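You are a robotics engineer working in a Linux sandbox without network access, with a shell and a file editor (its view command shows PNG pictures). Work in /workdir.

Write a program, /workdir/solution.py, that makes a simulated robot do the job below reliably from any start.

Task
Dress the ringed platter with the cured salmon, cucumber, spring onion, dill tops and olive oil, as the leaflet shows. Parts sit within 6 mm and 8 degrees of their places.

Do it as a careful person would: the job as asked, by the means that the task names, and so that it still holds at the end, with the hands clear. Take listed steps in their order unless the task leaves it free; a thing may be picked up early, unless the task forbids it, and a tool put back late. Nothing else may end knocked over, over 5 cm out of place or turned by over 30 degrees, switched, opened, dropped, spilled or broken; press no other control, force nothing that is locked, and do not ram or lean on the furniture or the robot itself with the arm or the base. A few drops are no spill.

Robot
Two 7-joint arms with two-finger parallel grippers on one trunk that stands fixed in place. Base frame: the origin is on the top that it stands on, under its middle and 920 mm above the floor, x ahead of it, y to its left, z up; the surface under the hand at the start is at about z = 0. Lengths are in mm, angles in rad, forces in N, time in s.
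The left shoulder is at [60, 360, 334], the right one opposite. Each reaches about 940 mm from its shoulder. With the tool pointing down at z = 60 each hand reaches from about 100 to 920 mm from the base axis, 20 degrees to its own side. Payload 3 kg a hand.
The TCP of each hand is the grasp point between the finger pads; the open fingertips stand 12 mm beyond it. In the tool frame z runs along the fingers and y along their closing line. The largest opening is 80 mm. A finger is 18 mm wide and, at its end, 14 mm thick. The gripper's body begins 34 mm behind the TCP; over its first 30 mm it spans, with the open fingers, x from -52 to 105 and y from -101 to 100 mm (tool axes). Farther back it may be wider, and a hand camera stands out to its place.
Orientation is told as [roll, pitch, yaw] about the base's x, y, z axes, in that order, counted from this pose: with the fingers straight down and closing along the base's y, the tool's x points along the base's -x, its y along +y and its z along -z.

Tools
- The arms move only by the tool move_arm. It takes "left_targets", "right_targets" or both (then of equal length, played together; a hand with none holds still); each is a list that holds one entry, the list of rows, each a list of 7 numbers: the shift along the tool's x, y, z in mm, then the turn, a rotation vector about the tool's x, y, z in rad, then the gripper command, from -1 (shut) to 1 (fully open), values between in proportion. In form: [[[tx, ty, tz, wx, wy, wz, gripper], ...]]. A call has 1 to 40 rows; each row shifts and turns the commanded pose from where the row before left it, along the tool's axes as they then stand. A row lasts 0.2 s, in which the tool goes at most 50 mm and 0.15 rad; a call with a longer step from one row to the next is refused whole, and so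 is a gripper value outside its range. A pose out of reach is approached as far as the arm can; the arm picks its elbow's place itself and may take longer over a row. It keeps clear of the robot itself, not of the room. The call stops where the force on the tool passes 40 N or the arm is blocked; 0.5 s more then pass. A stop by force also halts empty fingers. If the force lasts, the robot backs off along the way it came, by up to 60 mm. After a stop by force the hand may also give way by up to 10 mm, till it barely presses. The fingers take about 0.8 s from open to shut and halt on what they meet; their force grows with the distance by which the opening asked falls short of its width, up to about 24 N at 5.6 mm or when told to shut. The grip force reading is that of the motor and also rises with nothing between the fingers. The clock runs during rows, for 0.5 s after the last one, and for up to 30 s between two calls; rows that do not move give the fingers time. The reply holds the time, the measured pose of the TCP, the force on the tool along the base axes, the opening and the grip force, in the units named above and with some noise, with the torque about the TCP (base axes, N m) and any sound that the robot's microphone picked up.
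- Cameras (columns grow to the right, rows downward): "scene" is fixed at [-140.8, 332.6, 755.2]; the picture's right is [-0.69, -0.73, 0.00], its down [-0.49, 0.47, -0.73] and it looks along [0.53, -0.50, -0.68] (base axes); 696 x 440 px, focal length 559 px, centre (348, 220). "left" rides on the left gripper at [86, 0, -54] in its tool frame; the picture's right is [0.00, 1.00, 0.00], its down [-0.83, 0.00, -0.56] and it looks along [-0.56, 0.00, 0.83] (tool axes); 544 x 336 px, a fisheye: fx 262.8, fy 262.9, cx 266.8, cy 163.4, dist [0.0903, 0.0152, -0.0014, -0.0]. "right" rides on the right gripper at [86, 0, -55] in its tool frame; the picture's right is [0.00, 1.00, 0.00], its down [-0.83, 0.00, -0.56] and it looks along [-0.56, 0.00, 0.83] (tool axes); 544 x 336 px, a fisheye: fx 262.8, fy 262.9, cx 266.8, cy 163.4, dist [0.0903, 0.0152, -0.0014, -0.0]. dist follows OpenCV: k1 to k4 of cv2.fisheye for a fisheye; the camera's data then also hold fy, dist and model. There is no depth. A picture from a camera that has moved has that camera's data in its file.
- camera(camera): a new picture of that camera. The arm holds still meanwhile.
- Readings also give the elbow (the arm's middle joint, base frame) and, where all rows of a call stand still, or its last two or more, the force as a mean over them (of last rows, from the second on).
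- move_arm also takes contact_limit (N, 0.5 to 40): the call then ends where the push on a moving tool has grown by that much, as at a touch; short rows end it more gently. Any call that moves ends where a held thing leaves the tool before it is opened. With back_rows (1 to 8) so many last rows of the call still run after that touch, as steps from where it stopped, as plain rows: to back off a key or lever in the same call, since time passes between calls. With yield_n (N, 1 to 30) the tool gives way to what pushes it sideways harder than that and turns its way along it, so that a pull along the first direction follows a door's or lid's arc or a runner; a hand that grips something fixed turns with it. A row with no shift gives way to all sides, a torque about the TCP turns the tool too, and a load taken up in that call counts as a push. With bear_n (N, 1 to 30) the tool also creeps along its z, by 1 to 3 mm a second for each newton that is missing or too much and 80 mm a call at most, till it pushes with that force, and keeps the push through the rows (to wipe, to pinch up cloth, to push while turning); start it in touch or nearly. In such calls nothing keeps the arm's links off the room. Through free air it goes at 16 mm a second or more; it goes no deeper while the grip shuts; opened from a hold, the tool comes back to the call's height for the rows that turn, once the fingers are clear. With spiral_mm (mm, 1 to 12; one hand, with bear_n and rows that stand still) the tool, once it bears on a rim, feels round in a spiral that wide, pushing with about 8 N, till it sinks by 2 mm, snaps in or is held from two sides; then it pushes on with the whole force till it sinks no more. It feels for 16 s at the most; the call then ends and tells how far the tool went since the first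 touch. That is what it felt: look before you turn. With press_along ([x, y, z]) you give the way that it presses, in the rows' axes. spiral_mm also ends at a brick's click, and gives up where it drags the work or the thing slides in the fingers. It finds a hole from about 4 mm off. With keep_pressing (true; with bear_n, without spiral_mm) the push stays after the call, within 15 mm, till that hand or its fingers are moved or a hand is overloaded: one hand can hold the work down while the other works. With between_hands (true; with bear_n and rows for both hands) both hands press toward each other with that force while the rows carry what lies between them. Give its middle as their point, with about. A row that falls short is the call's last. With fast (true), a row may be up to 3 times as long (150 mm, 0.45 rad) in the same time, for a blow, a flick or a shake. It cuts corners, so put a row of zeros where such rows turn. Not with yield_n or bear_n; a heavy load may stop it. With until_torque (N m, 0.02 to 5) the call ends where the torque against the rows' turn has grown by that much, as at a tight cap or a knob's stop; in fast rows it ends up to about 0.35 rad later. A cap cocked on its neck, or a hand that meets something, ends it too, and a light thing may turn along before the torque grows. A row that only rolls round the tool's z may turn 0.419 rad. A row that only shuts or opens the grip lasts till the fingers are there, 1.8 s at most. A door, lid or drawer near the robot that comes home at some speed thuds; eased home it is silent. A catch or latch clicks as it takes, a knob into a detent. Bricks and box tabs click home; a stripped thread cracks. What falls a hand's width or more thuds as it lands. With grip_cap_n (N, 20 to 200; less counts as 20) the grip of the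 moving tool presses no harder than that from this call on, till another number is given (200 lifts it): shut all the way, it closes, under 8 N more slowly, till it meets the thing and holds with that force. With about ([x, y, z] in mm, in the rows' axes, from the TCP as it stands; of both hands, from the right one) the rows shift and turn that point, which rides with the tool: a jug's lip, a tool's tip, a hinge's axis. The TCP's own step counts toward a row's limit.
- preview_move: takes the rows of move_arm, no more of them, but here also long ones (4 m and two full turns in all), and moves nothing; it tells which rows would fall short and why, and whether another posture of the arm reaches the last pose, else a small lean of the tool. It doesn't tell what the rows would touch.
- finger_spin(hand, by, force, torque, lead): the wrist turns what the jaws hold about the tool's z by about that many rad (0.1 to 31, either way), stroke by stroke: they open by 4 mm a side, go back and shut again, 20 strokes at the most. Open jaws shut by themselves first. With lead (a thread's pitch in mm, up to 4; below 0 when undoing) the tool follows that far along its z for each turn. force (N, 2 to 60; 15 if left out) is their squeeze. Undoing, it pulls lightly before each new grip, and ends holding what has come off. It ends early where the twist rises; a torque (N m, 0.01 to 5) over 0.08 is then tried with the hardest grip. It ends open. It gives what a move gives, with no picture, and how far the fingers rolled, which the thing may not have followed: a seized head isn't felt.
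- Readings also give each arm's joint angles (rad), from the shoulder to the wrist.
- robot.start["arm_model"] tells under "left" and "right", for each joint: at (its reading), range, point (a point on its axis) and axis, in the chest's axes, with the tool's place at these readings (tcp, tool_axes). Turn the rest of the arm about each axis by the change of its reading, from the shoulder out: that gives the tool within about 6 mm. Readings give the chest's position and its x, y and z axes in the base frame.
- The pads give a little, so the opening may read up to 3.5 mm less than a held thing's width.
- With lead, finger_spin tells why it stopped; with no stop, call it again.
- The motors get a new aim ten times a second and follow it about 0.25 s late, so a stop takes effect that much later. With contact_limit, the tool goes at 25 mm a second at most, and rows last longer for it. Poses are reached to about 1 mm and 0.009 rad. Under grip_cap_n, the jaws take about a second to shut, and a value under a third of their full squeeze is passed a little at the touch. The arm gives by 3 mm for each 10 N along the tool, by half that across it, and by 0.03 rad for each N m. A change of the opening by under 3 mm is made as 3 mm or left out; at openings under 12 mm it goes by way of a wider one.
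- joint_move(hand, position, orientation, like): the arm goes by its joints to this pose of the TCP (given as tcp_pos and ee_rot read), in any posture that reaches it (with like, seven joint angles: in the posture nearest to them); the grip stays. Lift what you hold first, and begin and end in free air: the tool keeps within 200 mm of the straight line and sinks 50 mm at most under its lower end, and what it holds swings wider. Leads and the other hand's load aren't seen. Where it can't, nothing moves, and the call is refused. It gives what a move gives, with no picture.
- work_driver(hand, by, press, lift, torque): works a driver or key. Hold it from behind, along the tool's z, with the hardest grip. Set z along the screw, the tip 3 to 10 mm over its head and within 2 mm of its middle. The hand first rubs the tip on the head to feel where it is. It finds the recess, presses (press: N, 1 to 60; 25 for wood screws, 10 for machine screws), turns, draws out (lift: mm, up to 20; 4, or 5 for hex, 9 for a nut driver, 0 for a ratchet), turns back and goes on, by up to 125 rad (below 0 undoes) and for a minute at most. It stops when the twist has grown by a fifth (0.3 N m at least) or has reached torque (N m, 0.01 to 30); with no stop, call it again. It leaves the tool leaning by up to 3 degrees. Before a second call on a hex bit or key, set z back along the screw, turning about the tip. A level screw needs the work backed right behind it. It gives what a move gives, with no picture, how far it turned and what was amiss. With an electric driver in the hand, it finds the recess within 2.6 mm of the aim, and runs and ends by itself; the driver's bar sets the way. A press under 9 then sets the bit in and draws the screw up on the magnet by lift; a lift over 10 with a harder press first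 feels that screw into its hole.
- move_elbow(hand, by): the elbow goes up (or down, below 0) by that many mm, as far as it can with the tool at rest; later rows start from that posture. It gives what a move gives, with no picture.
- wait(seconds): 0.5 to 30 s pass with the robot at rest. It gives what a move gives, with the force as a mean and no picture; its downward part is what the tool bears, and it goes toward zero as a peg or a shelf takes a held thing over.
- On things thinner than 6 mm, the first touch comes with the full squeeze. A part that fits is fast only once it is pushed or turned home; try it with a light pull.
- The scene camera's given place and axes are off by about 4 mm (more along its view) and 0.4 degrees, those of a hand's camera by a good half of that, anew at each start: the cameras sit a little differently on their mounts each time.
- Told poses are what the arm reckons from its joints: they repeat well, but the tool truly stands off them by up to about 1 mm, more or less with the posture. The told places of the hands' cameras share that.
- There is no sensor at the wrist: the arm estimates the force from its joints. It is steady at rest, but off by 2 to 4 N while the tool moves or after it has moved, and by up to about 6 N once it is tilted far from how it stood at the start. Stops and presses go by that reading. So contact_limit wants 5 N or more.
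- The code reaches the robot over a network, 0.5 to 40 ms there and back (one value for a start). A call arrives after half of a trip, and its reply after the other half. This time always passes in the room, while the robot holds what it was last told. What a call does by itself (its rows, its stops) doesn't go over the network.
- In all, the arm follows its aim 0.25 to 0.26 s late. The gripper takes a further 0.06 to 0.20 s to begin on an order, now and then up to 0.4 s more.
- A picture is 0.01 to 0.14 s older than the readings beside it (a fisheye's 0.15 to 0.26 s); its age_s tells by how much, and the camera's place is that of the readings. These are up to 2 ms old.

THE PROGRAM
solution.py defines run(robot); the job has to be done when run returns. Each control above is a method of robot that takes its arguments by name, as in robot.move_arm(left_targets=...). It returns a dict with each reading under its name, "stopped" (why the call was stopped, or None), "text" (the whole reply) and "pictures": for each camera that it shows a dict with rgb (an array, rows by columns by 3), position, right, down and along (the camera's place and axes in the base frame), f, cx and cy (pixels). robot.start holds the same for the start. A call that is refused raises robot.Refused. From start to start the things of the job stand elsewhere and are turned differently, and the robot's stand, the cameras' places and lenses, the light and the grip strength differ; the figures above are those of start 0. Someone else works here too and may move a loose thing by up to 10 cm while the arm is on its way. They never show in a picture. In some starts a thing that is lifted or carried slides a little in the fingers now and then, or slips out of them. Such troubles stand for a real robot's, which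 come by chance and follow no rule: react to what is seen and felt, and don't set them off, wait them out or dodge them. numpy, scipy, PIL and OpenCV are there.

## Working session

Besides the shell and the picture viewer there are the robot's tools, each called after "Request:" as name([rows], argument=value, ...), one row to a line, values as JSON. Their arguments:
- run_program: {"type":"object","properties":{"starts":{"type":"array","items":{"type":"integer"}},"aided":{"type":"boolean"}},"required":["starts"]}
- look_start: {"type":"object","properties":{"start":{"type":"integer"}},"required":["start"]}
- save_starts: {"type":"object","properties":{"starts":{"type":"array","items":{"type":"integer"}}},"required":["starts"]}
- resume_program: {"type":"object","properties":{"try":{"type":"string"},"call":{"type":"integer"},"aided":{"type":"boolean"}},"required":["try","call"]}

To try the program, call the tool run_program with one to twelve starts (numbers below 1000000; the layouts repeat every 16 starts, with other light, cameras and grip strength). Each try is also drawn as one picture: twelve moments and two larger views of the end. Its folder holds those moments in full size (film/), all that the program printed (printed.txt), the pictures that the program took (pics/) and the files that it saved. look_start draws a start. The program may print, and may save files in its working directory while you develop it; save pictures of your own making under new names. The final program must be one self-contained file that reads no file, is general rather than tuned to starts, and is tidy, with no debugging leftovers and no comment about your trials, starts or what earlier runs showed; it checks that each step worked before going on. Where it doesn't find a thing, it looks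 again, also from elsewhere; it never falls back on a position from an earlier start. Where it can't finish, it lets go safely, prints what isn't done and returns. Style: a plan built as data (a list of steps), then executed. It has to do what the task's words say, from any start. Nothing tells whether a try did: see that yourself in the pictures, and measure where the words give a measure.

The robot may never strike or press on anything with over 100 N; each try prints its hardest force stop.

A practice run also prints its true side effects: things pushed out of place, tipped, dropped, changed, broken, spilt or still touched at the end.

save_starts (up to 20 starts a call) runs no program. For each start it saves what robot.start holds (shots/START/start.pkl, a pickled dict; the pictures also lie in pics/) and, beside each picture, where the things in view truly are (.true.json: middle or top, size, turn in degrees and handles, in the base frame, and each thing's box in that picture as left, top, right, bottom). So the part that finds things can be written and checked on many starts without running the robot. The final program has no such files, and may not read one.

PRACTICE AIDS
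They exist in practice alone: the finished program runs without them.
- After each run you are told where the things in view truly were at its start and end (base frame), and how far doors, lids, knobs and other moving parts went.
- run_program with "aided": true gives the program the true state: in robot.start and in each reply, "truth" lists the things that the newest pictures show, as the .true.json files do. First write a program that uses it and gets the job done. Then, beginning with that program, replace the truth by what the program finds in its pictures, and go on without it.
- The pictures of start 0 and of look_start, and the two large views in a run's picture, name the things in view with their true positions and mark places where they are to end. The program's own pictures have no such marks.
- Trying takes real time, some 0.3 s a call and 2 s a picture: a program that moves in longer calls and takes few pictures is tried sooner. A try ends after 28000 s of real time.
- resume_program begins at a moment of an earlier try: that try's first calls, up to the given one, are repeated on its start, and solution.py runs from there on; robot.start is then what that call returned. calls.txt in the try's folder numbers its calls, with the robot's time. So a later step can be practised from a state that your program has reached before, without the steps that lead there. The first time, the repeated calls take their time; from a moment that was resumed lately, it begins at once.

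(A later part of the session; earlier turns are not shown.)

```bash
cd /workdir/dev; wc -l src/*.py; cat src/00_head.py src/10_geom.py src/20_chain.py src/30_scene.py
```

```text
    24 src/00_head.py
   103 src/10_geom.py
   150 src/20_chain.py
   210 src/30_scene.py
   139 src/40_view.py
   171 src/50_counter.py
   148 src/52_fit.py
   254 src/54_detect.py
   355 src/60_arm.py
   271 src/70_grasp.py
   188 src/80_lookout.py
   332 src/85_cook.py
  2345 total
"""Dress the ringed platter as its leaflet shows.

The hand cameras map the counter and measure each part; a model of the arms and of the counter
chooses the hand, the grasp and the way. Lengths are in mm, angles in rad, poses are 4 x 4
matrices in the base frame.
"""
from collections import namedtuple
from contextlib import suppress
from dataclasses import dataclass, field, replace

import cv2
import numpy as np
from scipy import ndimage
from scipy.optimize import least_squares
from scipy.sparse.csgraph import dijkstra
from scipy.spatial.transform import Rotation

UP = np.array([0.0, 0.0, 1.0])
DOWNWARD = np.diag([-1.0, 1.0, -1.0])
DEG = np.pi / 180


class Setback(Exception):
    """A step did not work out; it may be tried again from a fresh look."""
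# ---------------------------------------------------------------- geometry


def norm(v):
    return np.linalg.norm(v, axis=-1)


def unit(v):
    v = np.asarray(v, float)
    return v / np.maximum(norm(v), 1e-9)[..., None]


def angle_between(a, b):
    return np.arccos(np.clip(np.sum(unit(a) * unit(b), axis=-1), -1, 1))


def heading(angle):
    angle = np.asarray(angle, float)
    return np.stack([np.cos(angle), np.sin(angle), np.zeros_like(angle)], -1)


def circle(radius, height, count):
    return radius * heading(np.arange(count) * 2 * np.pi / count) + height * UP


def turn(axis, angle):
    """Rotation matrices about one unit axis, for an angle or an array of angles."""
    k = np.cross(np.eye(3), axis)
    angle = np.asarray(angle, float)[..., None, None]
    return np.eye(3) + np.sin(angle) * k + (1 - np.cos(angle)) * (k @ k)


def swing(a, b):
    """The least rotation that takes direction a to direction b."""
    axis = np.cross(a, b)
    if norm(axis) < 1e-6:
        axis = np.cross(a, np.eye(3)[np.argmin(np.abs(a))])
    return turn(unit(axis), angle_between(a, b))


def attitude(yaw, lean):
    """The tool's axes: pointing down, then leaning so that its camera rises, then turned."""
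    return turn(UP, yaw) @ DOWNWARD @ turn(np.eye(3)[1], lean)


def pose(position=(0, 0, 0), rotation=np.eye(3)):
    position, rotation = np.asarray(position, float), np.asarray(rotation, float)
    result = np.zeros(np.broadcast_shapes(position.shape[:-1], rotation.shape[:-2]) + (4, 4))
    result[..., :3, :3], result[..., :3, 3], result[..., 3, 3] = rotation, position, 1
    return result


def inverse(frames):
    back = np.swapaxes(frames[..., :3, :3], -1, -2)
    return pose(-(back @ frames[..., :3, 3:])[..., 0], back)


def shifted(frames, by):
    return pose(frames[..., :3, 3] + by, frames[..., :3, :3])


def carried(frames, points):
    """Points (n, 3), given in a frame or in each of many, as points of the base frame."""
    return points @ np.swapaxes(frames[..., :3, :3], -1, -2) + frames[..., None, :3, 3]


def rotation_vector(matrix):
    return Rotation.from_matrix(matrix).as_rotvec()


def rotation_matrix(vector):
    return Rotation.from_rotvec(vector).as_matrix()


def batches(values, size):
    return [values[k:k + size] for k in range(0, len(values), size)]


def beads(capsules):
    """Balls (x, y, z, radius) that fill capsules given as (from, to, radius)."""
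    rows = []
    for a, b, radius in capsules:
        count = 2 + int(norm(np.subtract(b, a)) / max(0.7 * radius, 4))
        rows += [(*point, radius) for point in np.linspace(a, b, count)]
    return np.array(rows)


def prism_distance(sideways, upward):
    """Signed distance from a prism, from the signed distances across it and along it."""
    outside = np.hypot(np.maximum(sideways, 0), np.maximum(upward, 0))
    return outside + np.minimum(np.maximum(sideways, upward), 0)


def rectangle_distance(points, sides):
    return prism_distance(np.abs(points[..., 0]) - sides[0] / 2,
                          np.abs(points[..., 1]) - sides[1] / 2)


def ball_gap(a, radii_a, b, radii_b):
    """The least gap between two sets of balls; a holds one set for each posture."""
    square = (a * a).sum(-1)[..., None] + (b * b).sum(-1)[..., None, :]
    square = square - 2 * a @ np.swapaxes(b, -1, -2)
    return ((np.sqrt(np.maximum(square, 0)) - radii_b).min(-1) - radii_a).min(-1)
# ---------------------------------------------------------------- the robot's body

STRETCHED = np.array([0, 0, 0, 0, 0, np.pi, 0])

# Capsules of each link of the right arm, stretched upward, measured from its shoulder.
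LINK_CAPSULES = [
    [((0, 0, -334), (0, 0, -260), 72), ((-95, 40, -334), (-95, -40, -334), 60),
     ((-45, 38, -300), (-45, -38, -300), 55)],
    [((0, 0, -220), (0, 0, -150), 58), ((0, 0, -150), (0, -70, 0), 57),
     ((0, -82, 0), (0, 0, 0), 58)],
    [((0, 0, 0), (0, 82, 0), 58), ((0, 70, 0), (0, 0, 150), 57)],
    [((0, 0, 190), (0, 0, 245), 57), ((0, 0, 245), (82, 60, 316), 56)],
    [((82, 0, 316), (82, -62, 316), 55), ((82, -60, 316), (0, 0, 395), 55)],
    [((0, 0, 400), (0, 0, 480), 57), ((0, 30, 510), (0, 85, 600), 38),
     ((0, 85, 600), (0, 90, 680), 38), ((0, 80, 700), (0, 0, 700), 50)],
    [((0, 0, 700), (88, 0, 700), 48), ((88, 0, 738), (88, 0, 670), 46)],
    [((88, 0, 660), (88, 0, 620), 45)],
]
# Capsules of the right hand in its tool frame: body, wrist handle, camera, bracket, cable.
HAND_CAPSULES = [
    ((0, -78, -56), (0, 78, -56), 26), ((0, -78, -84), (0, 78, -84), 28),
    ((0, -25, -122), (0, -62, -122), 27), ((90, -6, -61), (90, 6, -61), 22),
    ((30, 0, -104), (76, 0, -72), 16), ((-37, 0, -50), (-37, 0, -100), 16),
]
# Sections of a finger: z in the tool frame, half its width, its thickness.
FINGER_SECTIONS = [(12, 9, 14), (5, 9, 15), (-3, 9, 16), (-11, 10, 22), (-20, 10, 27),
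                   (-30, 10, 28)]
FINGER = np.array([(x * half, y * thick, z) for z, half, thick in FINGER_SECTIONS
                   for x in (-1, 0, 1) for y in (0, 0.5, 1)])
MAST = beads([((-85, 0, 0), (-95, 0, 1000), 48), ((-60, 0, 120), (40, 0, 120), 52),
              ((0, 0, 0), (0, 0, 60), 60)])


def finger_points(gap):
    """Points that fill the two fingers, in the tool frame."""
    points = FINGER + [0, gap / 2, 0]
    return np.vstack([points, points * [1, -1, 1]])


class Chain:
    """Kinematics and bulk of one arm. Methods take many postures or poses at once."""

    def __init__(self, model, chest):
        self.low, self.high = np.array(model["range"]).T
        self.axes, self.points = unit(model["axis"]), np.array(model["point"]) + chest
        self.rest = np.array(model["at"])
        axes = Rotation.from_matrix(np.array(model["tool_axes"]).T).as_matrix()
        links = self.links(STRETCHED)
        self.axes = (links[:7, :3, :3] @ self.axes[..., None])[..., 0].round()
        self.points = carried(links[:7], self.points[:, None])[:, 0]
        self.tool = links[7] @ pose(np.array(model["tcp"]) + chest, axes)
        self.rest = STRETCHED
        self.signs = self.axes.sum(1)
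        self.shoulder = self.points[0]
        mirror = np.array([1, -np.sign(self.shoulder[1]), 1, 1])
        groups = [beads(group) * mirror + [*self.shoulder, 0] for group in LINK_CAPSULES]
        self.hand = beads(HAND_CAPSULES) * mirror
        fingers = [((0, -26, 2), (0, 26, 2), 13), ((0, -40, -20), (0, 40, -20), 14)]
        hand = beads(HAND_CAPSULES + fingers) * mirror
        groups.append(np.c_[carried(self.tool, hand[:, :3]), hand[:, 3]])
        self.groups = groups
        self.owner = np.concatenate([[k] * len(group) for k, group in enumerate(groups)])
        self.radii = np.concatenate(groups)[:, 3]

    def joint(self, k, angle):
        rotation = turn(self.axes[k], angle - self.rest[k])
        return pose(self.points[k] - rotation @ self.points[k], rotation)

    def links(self, q):
        frames = [np.broadcast_to(np.eye(4), q.shape[:-1] + (4, 4))]
        for k in range(7):
            frames.append(frames[-1] @ self.joint(k, q[..., k]))
        return np.stack(frames, -3)

    def tool_pose(self, q):
        return self.links(q)[..., 7, :, :] @ self.tool

    def balls(self, q):
        links = self.links(q)
        return np.concatenate([carried(links[..., min(k, 7), :, :], group[:, :3])
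                               for k, group in enumerate(self.groups)], -2)

    def leeway(self, q):
        """How far the joint nearest to an end of its range is from it."""
        return np.minimum(q - self.low, self.high - q).min(-1)

    def own_gap(self, balls):
        """The least gap between links of this arm that can meet."""
        gaps = []
        for near, far in ((self.owner <= 2, self.owner >= 5), (self.owner == 5, self.owner == 8)):
            gaps.append(ball_gap(balls[..., near, :], self.radii[near],
                                 balls[..., far, :], self.radii[far]))
        return np.minimum(gaps[0], gaps[1] + 15)

    def postures(self, targets):
        """All postures that reach each target, for a range of the last joint's angle.

        Returns the postures and, for each, the number of its target.
        """
        shoulder, elbow, wrist = self.shoulder, self.points[3], self.points[4]
        q7 = np.linspace(self.low[6] + 0.1, self.high[6] - 0.1, 72)
        link6 = targets[:, None] @ inverse(self.tool) @ inverse(self.joint(6, q7))
        seen = carried(inverse(link6), shoulder[None])[..., 0, :] - wrist
        upper, lower = shoulder - elbow, wrist - elbow
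        cosine = (upper @ upper + lower @ lower - norm(seen) ** 2) / (2 * norm(upper) * norm(lower))
        q4 = 2 * np.pi - angle_between(upper, lower) - np.arccos(np.clip(cosine, -1, 1))
        wanted = carried(self.joint(3, -q4), shoulder[None])[..., 0, :] - wrist
        ratio = wanted[..., 2] / np.maximum(np.hypot(seen[..., 0], seen[..., 2]), 1e-9)
        reached = (np.abs(cosine) < 0.985) & (np.abs(ratio) < 1)
        found = []
        for bend in (-1, 1):
            a6 = bend * np.arccos(np.clip(ratio, -1, 1)) - np.arctan2(seen[..., 0], seen[..., 2])
            r6 = turn(self.axes[5], a6)
            bent = (r6 @ seen[..., None])[..., 0]
            a5 = np.arctan2(wanted[..., 1], wanted[..., 0]) - np.arctan2(bent[..., 1], bent[..., 0])
            r = link6[..., :3, :3] @ np.swapaxes(turn(self.axes[3], q4) @ turn(UP, a5) @ r6, -1, -2)
            for way in (-1, 1):
                found.append(np.stack([
                    self.signs[0] * np.arctan2(way * r[..., 1, 2], way * r[..., 0, 2]),
                    way * np.arccos(np.clip(r[..., 2, 2], -1, 1)),
                    self.signs[2] * np.arctan2(way * r[..., 2, 1], -way * r[..., 2, 0]),
                    q4, self.signs[4] * a5, a6 + np.pi, q7 + 0 * q4], -1))
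        middle = (self.low + self.high) / 2
        q = (np.stack(found, 2) - middle + np.pi) % (2 * np.pi) - np.pi + middle
        valid = reached[..., None] & (self.leeway(q) > 0.04)
        return q[valid], np.nonzero(valid)[0]

    def follow(self, q, shift, steps):
        """The postures on a straight move of the tool, by the least motion of the joints.

        Returns them as (n, steps + 1, 7), and whether each move stays within reach.
        """
        start = self.tool_pose(q)
        track, good = [q], np.ones(len(q), bool)
        for k in range(1, steps + 1):
            aim = shifted(start, shift * k / steps)
            for _ in range(3):
                links = self.links(q)
                tool = links[:, 7] @ self.tool
                axes = (links[:, :7, :3, :3] @ self.axes[..., None])[..., 0]
                arms = tool[:, None, :3, 3] - carried(links[:, :7], self.points[:, None])[:, :, 0]
                columns = np.concatenate([np.cross(axes, arms) / 1000, axes], -1)
                twist = np.cross(tool[:, :3, :3], aim[:, :3, :3], axis=1).sum(-1) / 2
                error = np.concatenate([(aim - tool)[:, :3, 3] / 1000, twist], -1)
                square = np.swapaxes(columns, 1, 2) @ columns + 1e-5 * np.eye(6)
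                q = q + (columns @ np.linalg.solve(square, error[..., None]))[..., 0]
            rate = np.abs(q - track[-1]).max(-1) * steps / np.maximum(norm(shift), 1)
            good &= (norm(error) < 1e-3) & (self.leeway(q) > 0.04) & (rate < 0.014)
            track.append(q)
        return np.stack(track, 1), good
# ---------------------------------------------------------------- the things on the counter

# The opening at which the pads touch a part, by how much they close further to hold it
# unharmed, and between which forces it is held well.
Pinch = namedtuple("Pinch", "width bite least most", defaults=[np.inf])


@dataclass(frozen=True)
class Kind:
    """A kind of part. All are round; heights run along the axis from the lower end."""
    name: str
    colour: str
    bulk: tuple       # cylinders (from, to, radius) that enclose it
    outline: tuple    # circles (height, radius) that span what the cameras measure
    handle: tuple     # the heights between which the pads may hold it
    pinch: Pinch
    rim: tuple = ()   # height, radius and width of a bright band on its top
    crown: tuple = ()  # circles that span its leaves

    @property
    def height(self):
        return self.bulk[-1][1]

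    @property
    def radius(self):
        return self.bulk[-1][2]

    @property
    def slender(self):
        return len(self.bulk) > 1


OIL = Kind("olive oil dish", "yellow", ((0, 27, 24.5),), ((17, 21.0), (27, 21.8)),
           (10, 27), Pinch(48.0, 3.0, 2.0), rim=(27, 23.2, 2.0))
CUP = Kind("cucumber cup", "green", ((0, 26, 23),), ((0, 22.8), (25.7, 22.8)),
           (8, 26), Pinch(46.0, 3.0, 2.0), rim=(25.7, 20.0, 6.0))
CURL = Kind("cucumber curl", "green", ((0, 27, 22.5),), ((0, 21.5), (25, 21.5)),
            (8, 25), Pinch(44.5, 3.8, 2.0))
SALMON = Kind("salmon roll", "red", ((0, 30, 14),), ((0, 13.2), (27, 13.4)),
              (3, 28), Pinch(27.5, 0.8, 1.5))
ONION = Kind("spring onion brush", "green", ((0, 48, 6.5), (48, 64, 9)), ((0, 5.6), (41, 5.4)),
             (38, 58), Pinch(12.8, 2.3, 2.0), crown=((41, 5.4), (60, 8)))
DILL = Kind("dill top", "green", ((0, 40, 2.5), (40, 52, 9), (52, 72, 15)), ((0, 2.0), (38, 2.0)),
            (52, 66), Pinch(32.8, 1.3, 3.0, 12.0), crown=((38, 2), (58, 13), (67, 10)))


@dataclass(eq=False)
class Part:
    kind: Kind
    foot: np.ndarray
    axis: np.ndarray
    belly: np.ndarray = field(default_factory=lambda: np.zeros(3))  # the way to its heavy side
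    step: tuple = None       # the step of the plan that it fulfils where it is
    inspected: bool = False  # it has been looked at from close by
    failures: int = 0        # how often it could not be taken

    def at(self, height):
        return self.foot + self.axis * height

    @property
    def middle(self):
        return self.at(self.kind.height / 2)

    @property
    def tilt(self):
        return angle_between(self.axis, UP)

    @property
    def frame(self):
        return pose(self.foot, swing(UP, self.axis))

    def moved(self, frame):
        return Part(self.kind, carried(frame, self.foot[None])[0], frame[:3, :3] @ self.axis,
                    frame[:3, :3] @ self.belly)

    def balls(self):
        return beads([(self.at(a + min(r, b - a) / 2), self.at(b - min(r, b - a) / 2), r)
                      for a, b, r in self.kind.bulk])

    def distance(self, points):
        height = (points - self.foot) @ self.axis
        across = norm(points - self.foot - height[..., None] * self.axis)
        return np.min([prism_distance(across - r, np.abs(height - (a + b) / 2) - (b - a) / 2)
                       for a, b, r in self.kind.bulk], 0)


PLATTER_RADIUS, PLATTER_RIM, PLATTER_FLOOR = 115.3, 14.0, 9.0
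RING_CIRCLE, RING_RADIUS, RING_TOP = 68.0, 29.0, 12.0
BOARD_TOP, PLATE_TOP = 8.0, 28.0
RACK_SIZE, RACK_FLOOR = np.array([200.0, 44.0, 22.0]), 5.0
RACK_HOLES = np.arange(-80, 81, 32)
LEAFLET_SIZE, LEAFLET_MARGIN = np.array([135.0, 420.0, 265.0]), 6.0
WORK_WIDTH = 400.0
MAP_CORNER, MAP_CELL, MAP_SHAPE = np.array([60.0, -780.0]), 3.0, (250, 440)


def map_points(height):
    cells = MAP_CORNER + MAP_CELL * np.stack(np.indices(MAP_SHAPE), -1)
    return np.dstack([cells, np.full(MAP_SHAPE, float(height))])


def map_lookup(grid, points):
    index = np.moveaxis((points[..., :2] - MAP_CORNER) / MAP_CELL, -1, 0)
    return ndimage.map_coordinates(grid, index, order=1, mode="nearest")


@dataclass
class Scene:
    """What is known of the counter."""
    platter: np.ndarray = None   # frame under its middle, x toward the ring nearest the leaflet
    platter_radius: float = PLATTER_RADIUS
    leaflet: np.ndarray = None   # frame at the middle of its lower edge, x toward its back
    leaflet_margin: float = LEAFLET_MARGIN
    rack: np.ndarray = None      # frame under its middle, x along it
    boards: np.ndarray = field(  # map of the signed distance from the cutting boards
        default_factory=lambda: np.full(MAP_SHAPE, 200.0))
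    bare: np.ndarray = None      # map of how far the bare counter extends round each cell
    unknown: float = 270.0       # the height up to which things may stand that are not mapped yet
    columns: list = field(default_factory=list)
    plates: list = field(default_factory=list)
    parts: list = field(default_factory=list)

    def loose_parts(self, kind=None):
        return [part for part in self.parts if part.step is None and kind in (None, part.kind)]

    def discs(self):
        return [(self.platter[:2, 3], PLATTER_RADIUS, PLATTER_RIM)] + self.plates

    def in_work_area(self, points):
        return np.abs(points[..., 1] - self.platter[1, 3] - 40) < WORK_WIDTH

    def support(self, points):
        """The height of the surface under each point."""
        height = np.where(map_lookup(self.boards, points) < 0, BOARD_TOP, 0.0)
        on_platter = norm(points[..., :2] - self.platter[:2, 3]) < PLATTER_RADIUS
        return np.where(on_platter, PLATTER_FLOOR, height)

    def leaflet_distance(self, points):
        x, y, z = np.moveaxis(carried(inverse(self.leaflet), points), -1, 0)
        depth, width, height = LEAFLET_SIZE
        off_face = (z * depth - x * height) / np.hypot(depth, height)
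        return prism_distance(np.abs(y) - width / 2, np.maximum(off_face, z - height))

    def leaflet_outline(self):
        corners = LEAFLET_SIZE * np.array([(0, -0.5, 0), (0, 0.5, 0), (1, 0.5, 1), (1, -0.5, 1)])
        sides = np.linspace(corners, np.roll(corners, -1, 0), 20, axis=1)
        return carried(self.leaflet, sides.reshape(-1, 3))

    def rack_distance(self, points):
        if self.rack is None:
            return np.full(points.shape[:-1], np.inf)
        across = rectangle_distance(carried(inverse(self.rack), points), RACK_SIZE)
        return prism_distance(across, points[..., 2] - RACK_SIZE[2])

    def column_distance(self, points):
        """Distance of each point from the columns that carry the robot's shoulders."""
        across = np.min([norm(points[..., :2] - column) for column in self.columns], 0)
        z = points[..., 2]
        return prism_distance(across - np.interp(z, (90, 150), (72, 58)), z - 390)

    def may_hold_part(self, points):
        return self.in_work_area(points) & (self.leaflet_distance(points) > 8)

    def has_room_for(self, part):
        """Whether the part can be where it seems to be: in no other, and above the counter."""
        upper = part.at(0.75 * part.kind.height)[None]
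        return (min(part.foot[2], upper[0, 2]) > -5
                and all(other.distance(upper)[0] > 0 for other in self.parts if other is not part))

    def hides(self, points, eye, but=()):
        """Whether a part, the rack or the platter's rings stand between each point and the eye."""
        steps = np.array([0, 2, 5, 9, 14, 20, 27, 35, 44, 54, 65, 77])
        line = points[:, None] + unit(eye - points)[:, None] * steps[:, None]
        hidden = (self.support(points) == PLATTER_FLOOR) & (points[:, 2] < RING_TOP + 1)
        for part in self.parts:
            if part not in but and (norm(points - part.middle) < 120).any():
                hidden |= (part.distance(line) < 1.5).any(1)
        return hidden | (self.rack_distance(line) < 1).any(1)

    def green_behind(self, points, eye, but=()):
        """Whether the eye sees each point against a green part."""
        line = points[:, None] + unit(points - eye)[:, None] * np.arange(4, 200, 5)[:, None]
        backed = np.zeros(len(points), bool)
        for part in set(self.parts) - set(but):
            if part.kind.colour == "green" and (norm(points - part.middle) < 220).any():
                backed |= (part.distance(line) < 1).any(1)
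        return backed

    def distance(self, points, but=()):
        """Signed distance of each point from everything known, except the parts in `but`."""
        z = points[..., 2]
        if self.leaflet is None:
            return z - self.unknown
        unseen = prism_distance(WORK_WIDTH + 150 - np.abs(points[..., 1] - self.platter[1, 3]),
                                z - 290)
        result = np.minimum(self.leaflet_distance(points) - self.leaflet_margin, unseen)
        low = points[z < 190]
        height = low[:, 2]
        gaps = [height - self.unknown,
                prism_distance(map_lookup(self.boards, low), height - BOARD_TOP)]
        gaps += [prism_distance(norm(low[:, :2] - middle) - radius, height - top)
                 for middle, radius, top in self.discs()]
        gaps = np.min(gaps + [self.rack_distance(low)], 0)
        for part in self.parts:
            if part not in but:
                x, y, _ = part.middle
                near = np.flatnonzero((np.abs(low[:, 0] - x) < 130) & (np.abs(low[:, 1] - y) < 130))
                gaps[near] = np.minimum(gaps[near], part.distance(low[near]))
        result[z < 190] = np.minimum(result[z < 190], gaps)
        return result
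```

```bash
cd /workdir/dev; cat src/85_cook.py
```

```text
# ---------------------------------------------------------------- dressing the platter

# A part of this kind goes on that ring (None: the middle one), into that part, at that height.
Step = namedtuple("Step", "kind ring into level")
CUP_RINGS, CURL_RINGS = (0, 2, 4), (1, 3, 5)
CUP_FLOOR = PLATTER_FLOOR + 9.0
PLAN = [
    Step(OIL, None, None, PLATTER_FLOOR),
    *(Step(CUP, ring, None, PLATTER_FLOOR) for ring in CUP_RINGS),
    *(Step(CURL, ring, None, PLATTER_FLOOR) for ring in CURL_RINGS),
    *(Step(SALMON, ring, CUP, CUP_FLOOR) for ring in CUP_RINGS),
    *(Step(ONION, ring, CURL, PLATTER_FLOOR) for ring in CURL_RINGS),
    *(Step(DILL, ring, SALMON, CUP_FLOOR) for ring in CUP_RINGS),
]
ATTEMPTS = 9
HOVER = 7.0   # how far above its receiver a part waits to be lined up
PLACE_TOLERANCE, TILT_TOLERANCE = 6.0, 8 * DEG
# A dill top that is let go upright falls askew in its roll, so it is leant against the hole's wall
# on its heavy side. The roll is set off the other way, so that the dill stands near the middle.
DILL_OFFSET, DILL_LEAN, SALMON_OFFSET = 2.3, 3.3 * DEG, 3.5
LOW_HOVER = 2.0     # how far above the floor these two are moved aside
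GENTLE_STEP = 3.05  # the least step by which the fingers open


def describe(step):
    ring = "the middle ring" if step.ring is None else f"ring {step.ring + 1}"
    return f"the {step.kind.name} on {ring}"


class Cook:
    """Carries out the steps of a plan."""

    def __init__(self, robot, plan):
        self.scene = Scene()
        self.arms = right, left = [Arm(robot, side, self.scene) for side in ("right", "left")]
        right.other, left.other = left, right
        self.lookout = Lookout(self.arms, self.scene)
        self.attempts = dict.fromkeys(plan, 0)
        self.misfit = None  # a part that has just been seen to sit badly in its place

    def carry_out(self):
        self.lookout.survey()
        while due := self.due_steps():
            self.attempt(due[0])
            if not self.due_steps():
                self.lookout.look_over_platter()

    def due_steps(self):
        return [step for step, attempts in self.attempts.items()
                if attempts < ATTEMPTS and not self.is_done(step)
                and (step.into is None or self.receiver(step))]

    def is_done(self, step):
        return any(part.step == step for part in self.scene.parts)

    def receiver(self, step):
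        return next((part for part in self.scene.parts
                     if part.step and part.step[:2] == (step.into, step.ring)), None)

    def place(self, step):
        """Where the leaflet wants the foot of the step's part."""
        offset = 0 if step.ring is None else RING_CIRCLE * heading(step.ring * np.pi / 3)
        return carried(self.scene.platter, (offset + step.level * UP)[None])[0]

    def seat(self, step):
        """Where the foot has to go to enter its receiver."""
        receiver = self.receiver(step)
        if receiver is None:
            return Seat(self.place(step), RING_TOP - step.level)
        top = receiver.at(receiver.kind.height)
        foot = np.r_[top[:2], step.level]
        inward = unit(self.place(step) - foot - self.scene.platter[:3, 0])
        return Seat(foot, top[2] - step.level, inward if step.kind is DILL else None)

    def fulfils(self, part, step):
        off = part.middle - self.place(step) - part.kind.height / 2 * UP
        return norm(off[:2]) < PLACE_TOLERANCE - 0.5 and off[2] < 3 and part.tilt < TILT_TOLERANCE

    def attempt(self, step):
        self.attempts[step] += 1
        if any(arm.load and arm.load.kind is not step.kind for arm in self.arms):
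            self.empty_hands()
        try:
            holder = next((arm for arm in self.arms if arm.load), None) or self.fetch(step)
            if holder:
                self.deliver(holder, step)
        except Setback as setback:
            print(f"{describe(step)}: {setback}")
            self.notice_losses()
            if self.attempts[step] % 3 == 0:
                self.empty_hands()

    def fetch(self, step):
        """Get a part for the step into a hand that can seat it, and return that arm.

        Returns None if a part turns out to sit in the step's place already.
        """
        seat = self.seat(step)
        near = seat.foot
        for _ in range(4):
            part, self.misfit = self.misfit, None
            if part is None or part.kind is not step.kind:
                part = self.lookout.find(step.kind, near)
            if self.fulfils(part, step):
                part.step = step
                return None
            self.scene.leaflet_margin = LEAFLET_MARGIN if part.failures < 2 else 0.0
            part.failures += 1
            part.belly = unit(part.axis * part.axis[2] - UP)
            grasp = plan_grasp(self.arms, part, seat)
            self.take(part, grasp)
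            if grasp.goal is seat:
                return grasp.arm
            near = self.put_down(grasp.arm, grasp.goal).middle
        raise Setback("it does not come to lie handy")

    def take(self, part, grasp):
        arm, scene, name = grasp.arm, self.scene, part.kind.name
        arm.take_the_floor()
        arm.travel(grasp.approach.posture)
        view, top = arm.look(), arm.tool
        seen, agreement = fit(part, [view], scene, LEVEL, [part])
        shift = (seen.middle - part.middle) * (agreement > FAIR_AGREEMENT)
        if part.kind.slender:  # one view tells its place only across the line of sight
            across = unit(np.cross(part.axis, view.eye - part.middle) * [1, 1, 0])
            shift = across * (shift @ across)
        if is_gone(part, [view], scene) or norm(shift) > 5:
            raise Setback(f"the {name} is not where it was")
        target = shifted(grasp.approach.tool, shift)
        try:
            arm.set_gap(grasp.holds.opening)
            arm.move(shifted(target, unit(grasp.approach.way) * (part.kind.radius + 15)))
            if arm.move(target) > 2:
                raise Setback(f"the fingers met something on their way to the {name}")
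            arm.squeeze(grasp.holds)
        except Setback:
            arm.shunned.append(target)
            arm.move(top)
            raise
        arm.load = centred(part.moved(inverse(shifted(arm.tool, -shift))))
        arm.opening = grasp.holds.opening
        scene.parts.remove(part)
        arm.move(top)
        arm.check_grip()

    def bring(self, arm, goal):
        """Carry the load to the free point above the goal."""
        delivery = find_delivery(arm, arm.q, arm.load, arm.opening, goal)
        if delivery is None:
            raise Setback(f"the {arm.side} hand cannot set its part down as it holds it")
        arm.take_the_floor()
        arm.travel(delivery.posture)
        arm.check_grip()
        return delivery

    def let_go(self, arm, way):
        """Open the fingers, draw back, and enter the part in the scene."""
        part, arm.load = arm.load.moved(arm.tool), None
        self.scene.parts.append(part)
        while part.kind is DILL and arm.asked_gap < arm.opening - 2 * GENTLE_STEP:
            arm.set_gap(arm.asked_gap + GENTLE_STEP)
            arm.rest()
        arm.set_gap(arm.opening)
        arm.move(shifted(arm.tool, way))
        arm.set_gap(80)
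        return part

    def put_down(self, arm, goal):
        delivery = self.bring(arm, goal)
        arm.move(delivery.tool)
        return self.let_go(arm, delivery.way)

    def deliver(self, arm, step):
        """Seat the load, with the other hand's camera watching, and check the result."""
        seat = self.seat(step)
        delivery = self.bring(arm, seat)
        watchers = self.post_watcher(arm, delivery, seat.foot + (seat.depth + 10) * UP)
        try:
            self.insert(arm, step, delivery.tool, watchers)
        except Setback:
            arm.move(shifted(delivery.tool, delivery.way))
            raise
        self.verify(self.let_go(arm, delivery.way), step, watchers)

    def post_watcher(self, arm, delivery, point):
        """Aim the other hand's camera at the point, from its own side. Returns who can see it."""
        watcher, watchers = arm.other, [arm]
        side = unit((watcher.chain.shoulder - point) * [1, 1, 0])
        across = arm.tool[:3, 1] * np.sign(arm.tool[:3, 1] @ side)
        near_by = (watcher.tool[:3, 3] - point) * [1, 1, 0]
        arm.claimed = arm.chain.follow(arm.q[None], -delivery.way, 2)[0][0]
        for distance, slant, toward in ((240, 60, side + 0.7 * across), (280, 45, side),
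                                        (380, 50, near_by)):
            with suppress(Setback):
                watcher.go_to_see(point, distance, slant * DEG, (), [toward])
                watchers.append(watcher)
                break
        arm.claimed = []
        return watchers

    def insert(self, arm, step, planned, watchers):
        """Line the load up just above its receiver, and lower it in."""
        height = (self.seat(step).depth + HOVER) * UP
        for _ in range(4):
            target = self.line_up(arm, step, planned, watchers)
            change = inverse(planned) @ target
            if (norm(change[:3, 3]) > 15 or norm(rotation_vector(change[:3, :3])) > 14 * DEG
                    or not arm.fits_at(target)):
                raise Setback("it has shifted in the fingers")
            correction = norm((shifted(target, height) - arm.tool)[:3, 3])
            arm.move(shifted(target, height))
            if correction < 2.5:
                break
        if step.kind.slender:
            foot = arm.load.foot
            arm.move(shifted(target, height - 2 * HOVER * UP))
            self.measure_load(arm, self.lookout.platter_views(watchers))
            if norm(arm.load.foot - foot) > 5:
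                raise Setback("it has missed the hole")
        if step.kind in (SALMON, DILL):
            self.lower(arm, shifted(target, LOW_HOVER * UP))
            target = shifted(target, self.offset(arm, step))
            arm.move(shifted(target, LOW_HOVER * UP))
        self.lower(arm, target)
        if step.kind is DILL:
            self.lean(arm, shifted(target, -1.5 * UP), self.offset(arm, step))

    def lower(self, arm, target):
        short = arm.move(target)
        arm.check_grip()
        if short > 2.5:
            raise Setback(f"it stopped {short:.0f} mm above its seat")

    def offset(self, arm, step):
        """How far a salmon roll or a dill top is set off the middle of its receiver."""
        if step.kind is DILL:
            return DILL_OFFSET * turn(UP, 20 * DEG) @ arm.load.moved(arm.tool).belly
        return self.place(step) + SALMON_OFFSET * self.scene.platter[:3, 0] - self.seat(step).foot

    def lean(self, arm, planted, side):
        """Plant the load's foot on the floor, and tip the load about it toward that side."""
        foot = arm.load.moved(planted).foot
        arm.move(planted)
        arm.move(pose(foot, turn(unit(np.cross(UP, side)), DILL_LEAN)) @ pose(-foot) @ planted)

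    def line_up(self, arm, step, planned, watchers):
        """Measure the load and its receiver; return the tool pose near `planned` that seats it."""
        arm.check_grip()
        views = self.lookout.platter_views(watchers)
        held, receiver = self.measure_load(arm, views), self.receiver(step)
        with_load = replace(self.scene, parts=self.scene.parts + [held])
        if receiver and is_gone(receiver, views, with_load):
            receiver.step = None
            raise Setback(f"the {receiver.kind.name} is not where it was")
        if step.kind is DILL:
            seen, agreement = fit(receiver, views, with_load, LEVEL, [receiver])
            if agreement > FAIR_AGREEMENT:
                receiver.foot = (receiver.foot + seen.foot) / 2
        foot = self.seat(step).foot + 0.7 * UP
        rotation = swing(planned[:3, :3] @ arm.load.axis, UP) @ planned[:3, :3]
        return pose(foot - rotation @ arm.load.foot - arm.error, rotation)

    def measure_load(self, arm, views):
        """Bring up to date how the part sits in the fingers; it may have slid or swung there."""
        tool = shifted(arm.tool, arm.error)
        guess = arm.load.moved(tool)
        precise = guess.kind.slender and len(views) > 1
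        held, agreement = fit(guess, views, self.scene, HELD if precise else SLID)
        if agreement < 0.3 or not precise and norm(held.middle - guess.middle) < 2.5:
            held = guess
        if agreement < (0.6 if precise else 0.3) and guess.kind is not OIL:
            swings = pose(rotation=turn(np.eye(3)[1], np.arange(-60, 61, 15) * DEG))
            swung, better = max((fit(arm.load.moved(frame), views, self.scene, ROUGH)
                                 for frame in tool @ swings), key=lambda found: found[1])
            if better > max(agreement + 0.2, 0.6):
                held = swung
        arm.load = held.moved(inverse(tool))
        return held

    def verify(self, part, step, watchers):
        """Count the step as done if the part is seen to sit in its place."""
        views = self.lookout.platter_views(watchers)
        if not (measure_seated(part, views, self.scene) and self.fulfils(part, step)):
            views = self.lookout.views_round(part.middle)
            seen = measure_seated(part, views, self.scene)
            if not (seen and self.fulfils(part, step)):
                if step.into:
                    measure_seated(self.receiver(step), views, self.scene)
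                self.misfit = part if seen else None
                raise Setback("it does not sit in its place")
        part.step = step

    def notice_losses(self):
        """Look for any part that has left the fingers, and for the platter if it has moved."""
        if self.lookout.platter_lost:
            self.lookout.find_platter_again()
        for arm in self.arms:
            if arm.load and not arm.has_grip():
                fallen, arm.load = arm.load.moved(arm.tool), None
                arm.set_gap(80)
                with suppress(Setback):
                    self.lookout.search_round(fallen.middle)

    def empty_hands(self):
        """Set down what the hands hold: on a free spot, or else right where they are."""
        for arm in self.arms:
            for standing in (True, False):
                if arm.load and not (standing and arm.load.kind.slender):
                    with suppress(Setback):
                        self.put_down(arm, Stopover(free_spots(arm, arm.load), standing))
            if arm.load:
                way = arm.headroom() * UP
                arm.move(shifted(arm.tool, -way))
                self.let_go(arm, way)

    def step_back(self):
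        self.empty_hands()
        for arm in self.arms:
            with suppress(Setback):
                arm.take_the_floor()


def run(robot):
    cook = Cook(robot, PLAN)
    try:
        cook.carry_out()
    except Setback as setback:
        print(f"Stopping: {setback}")
    cook.step_back()
    for step in PLAN:
        if not cook.is_done(step):
            print(f"Not done: {describe(step)}")
```

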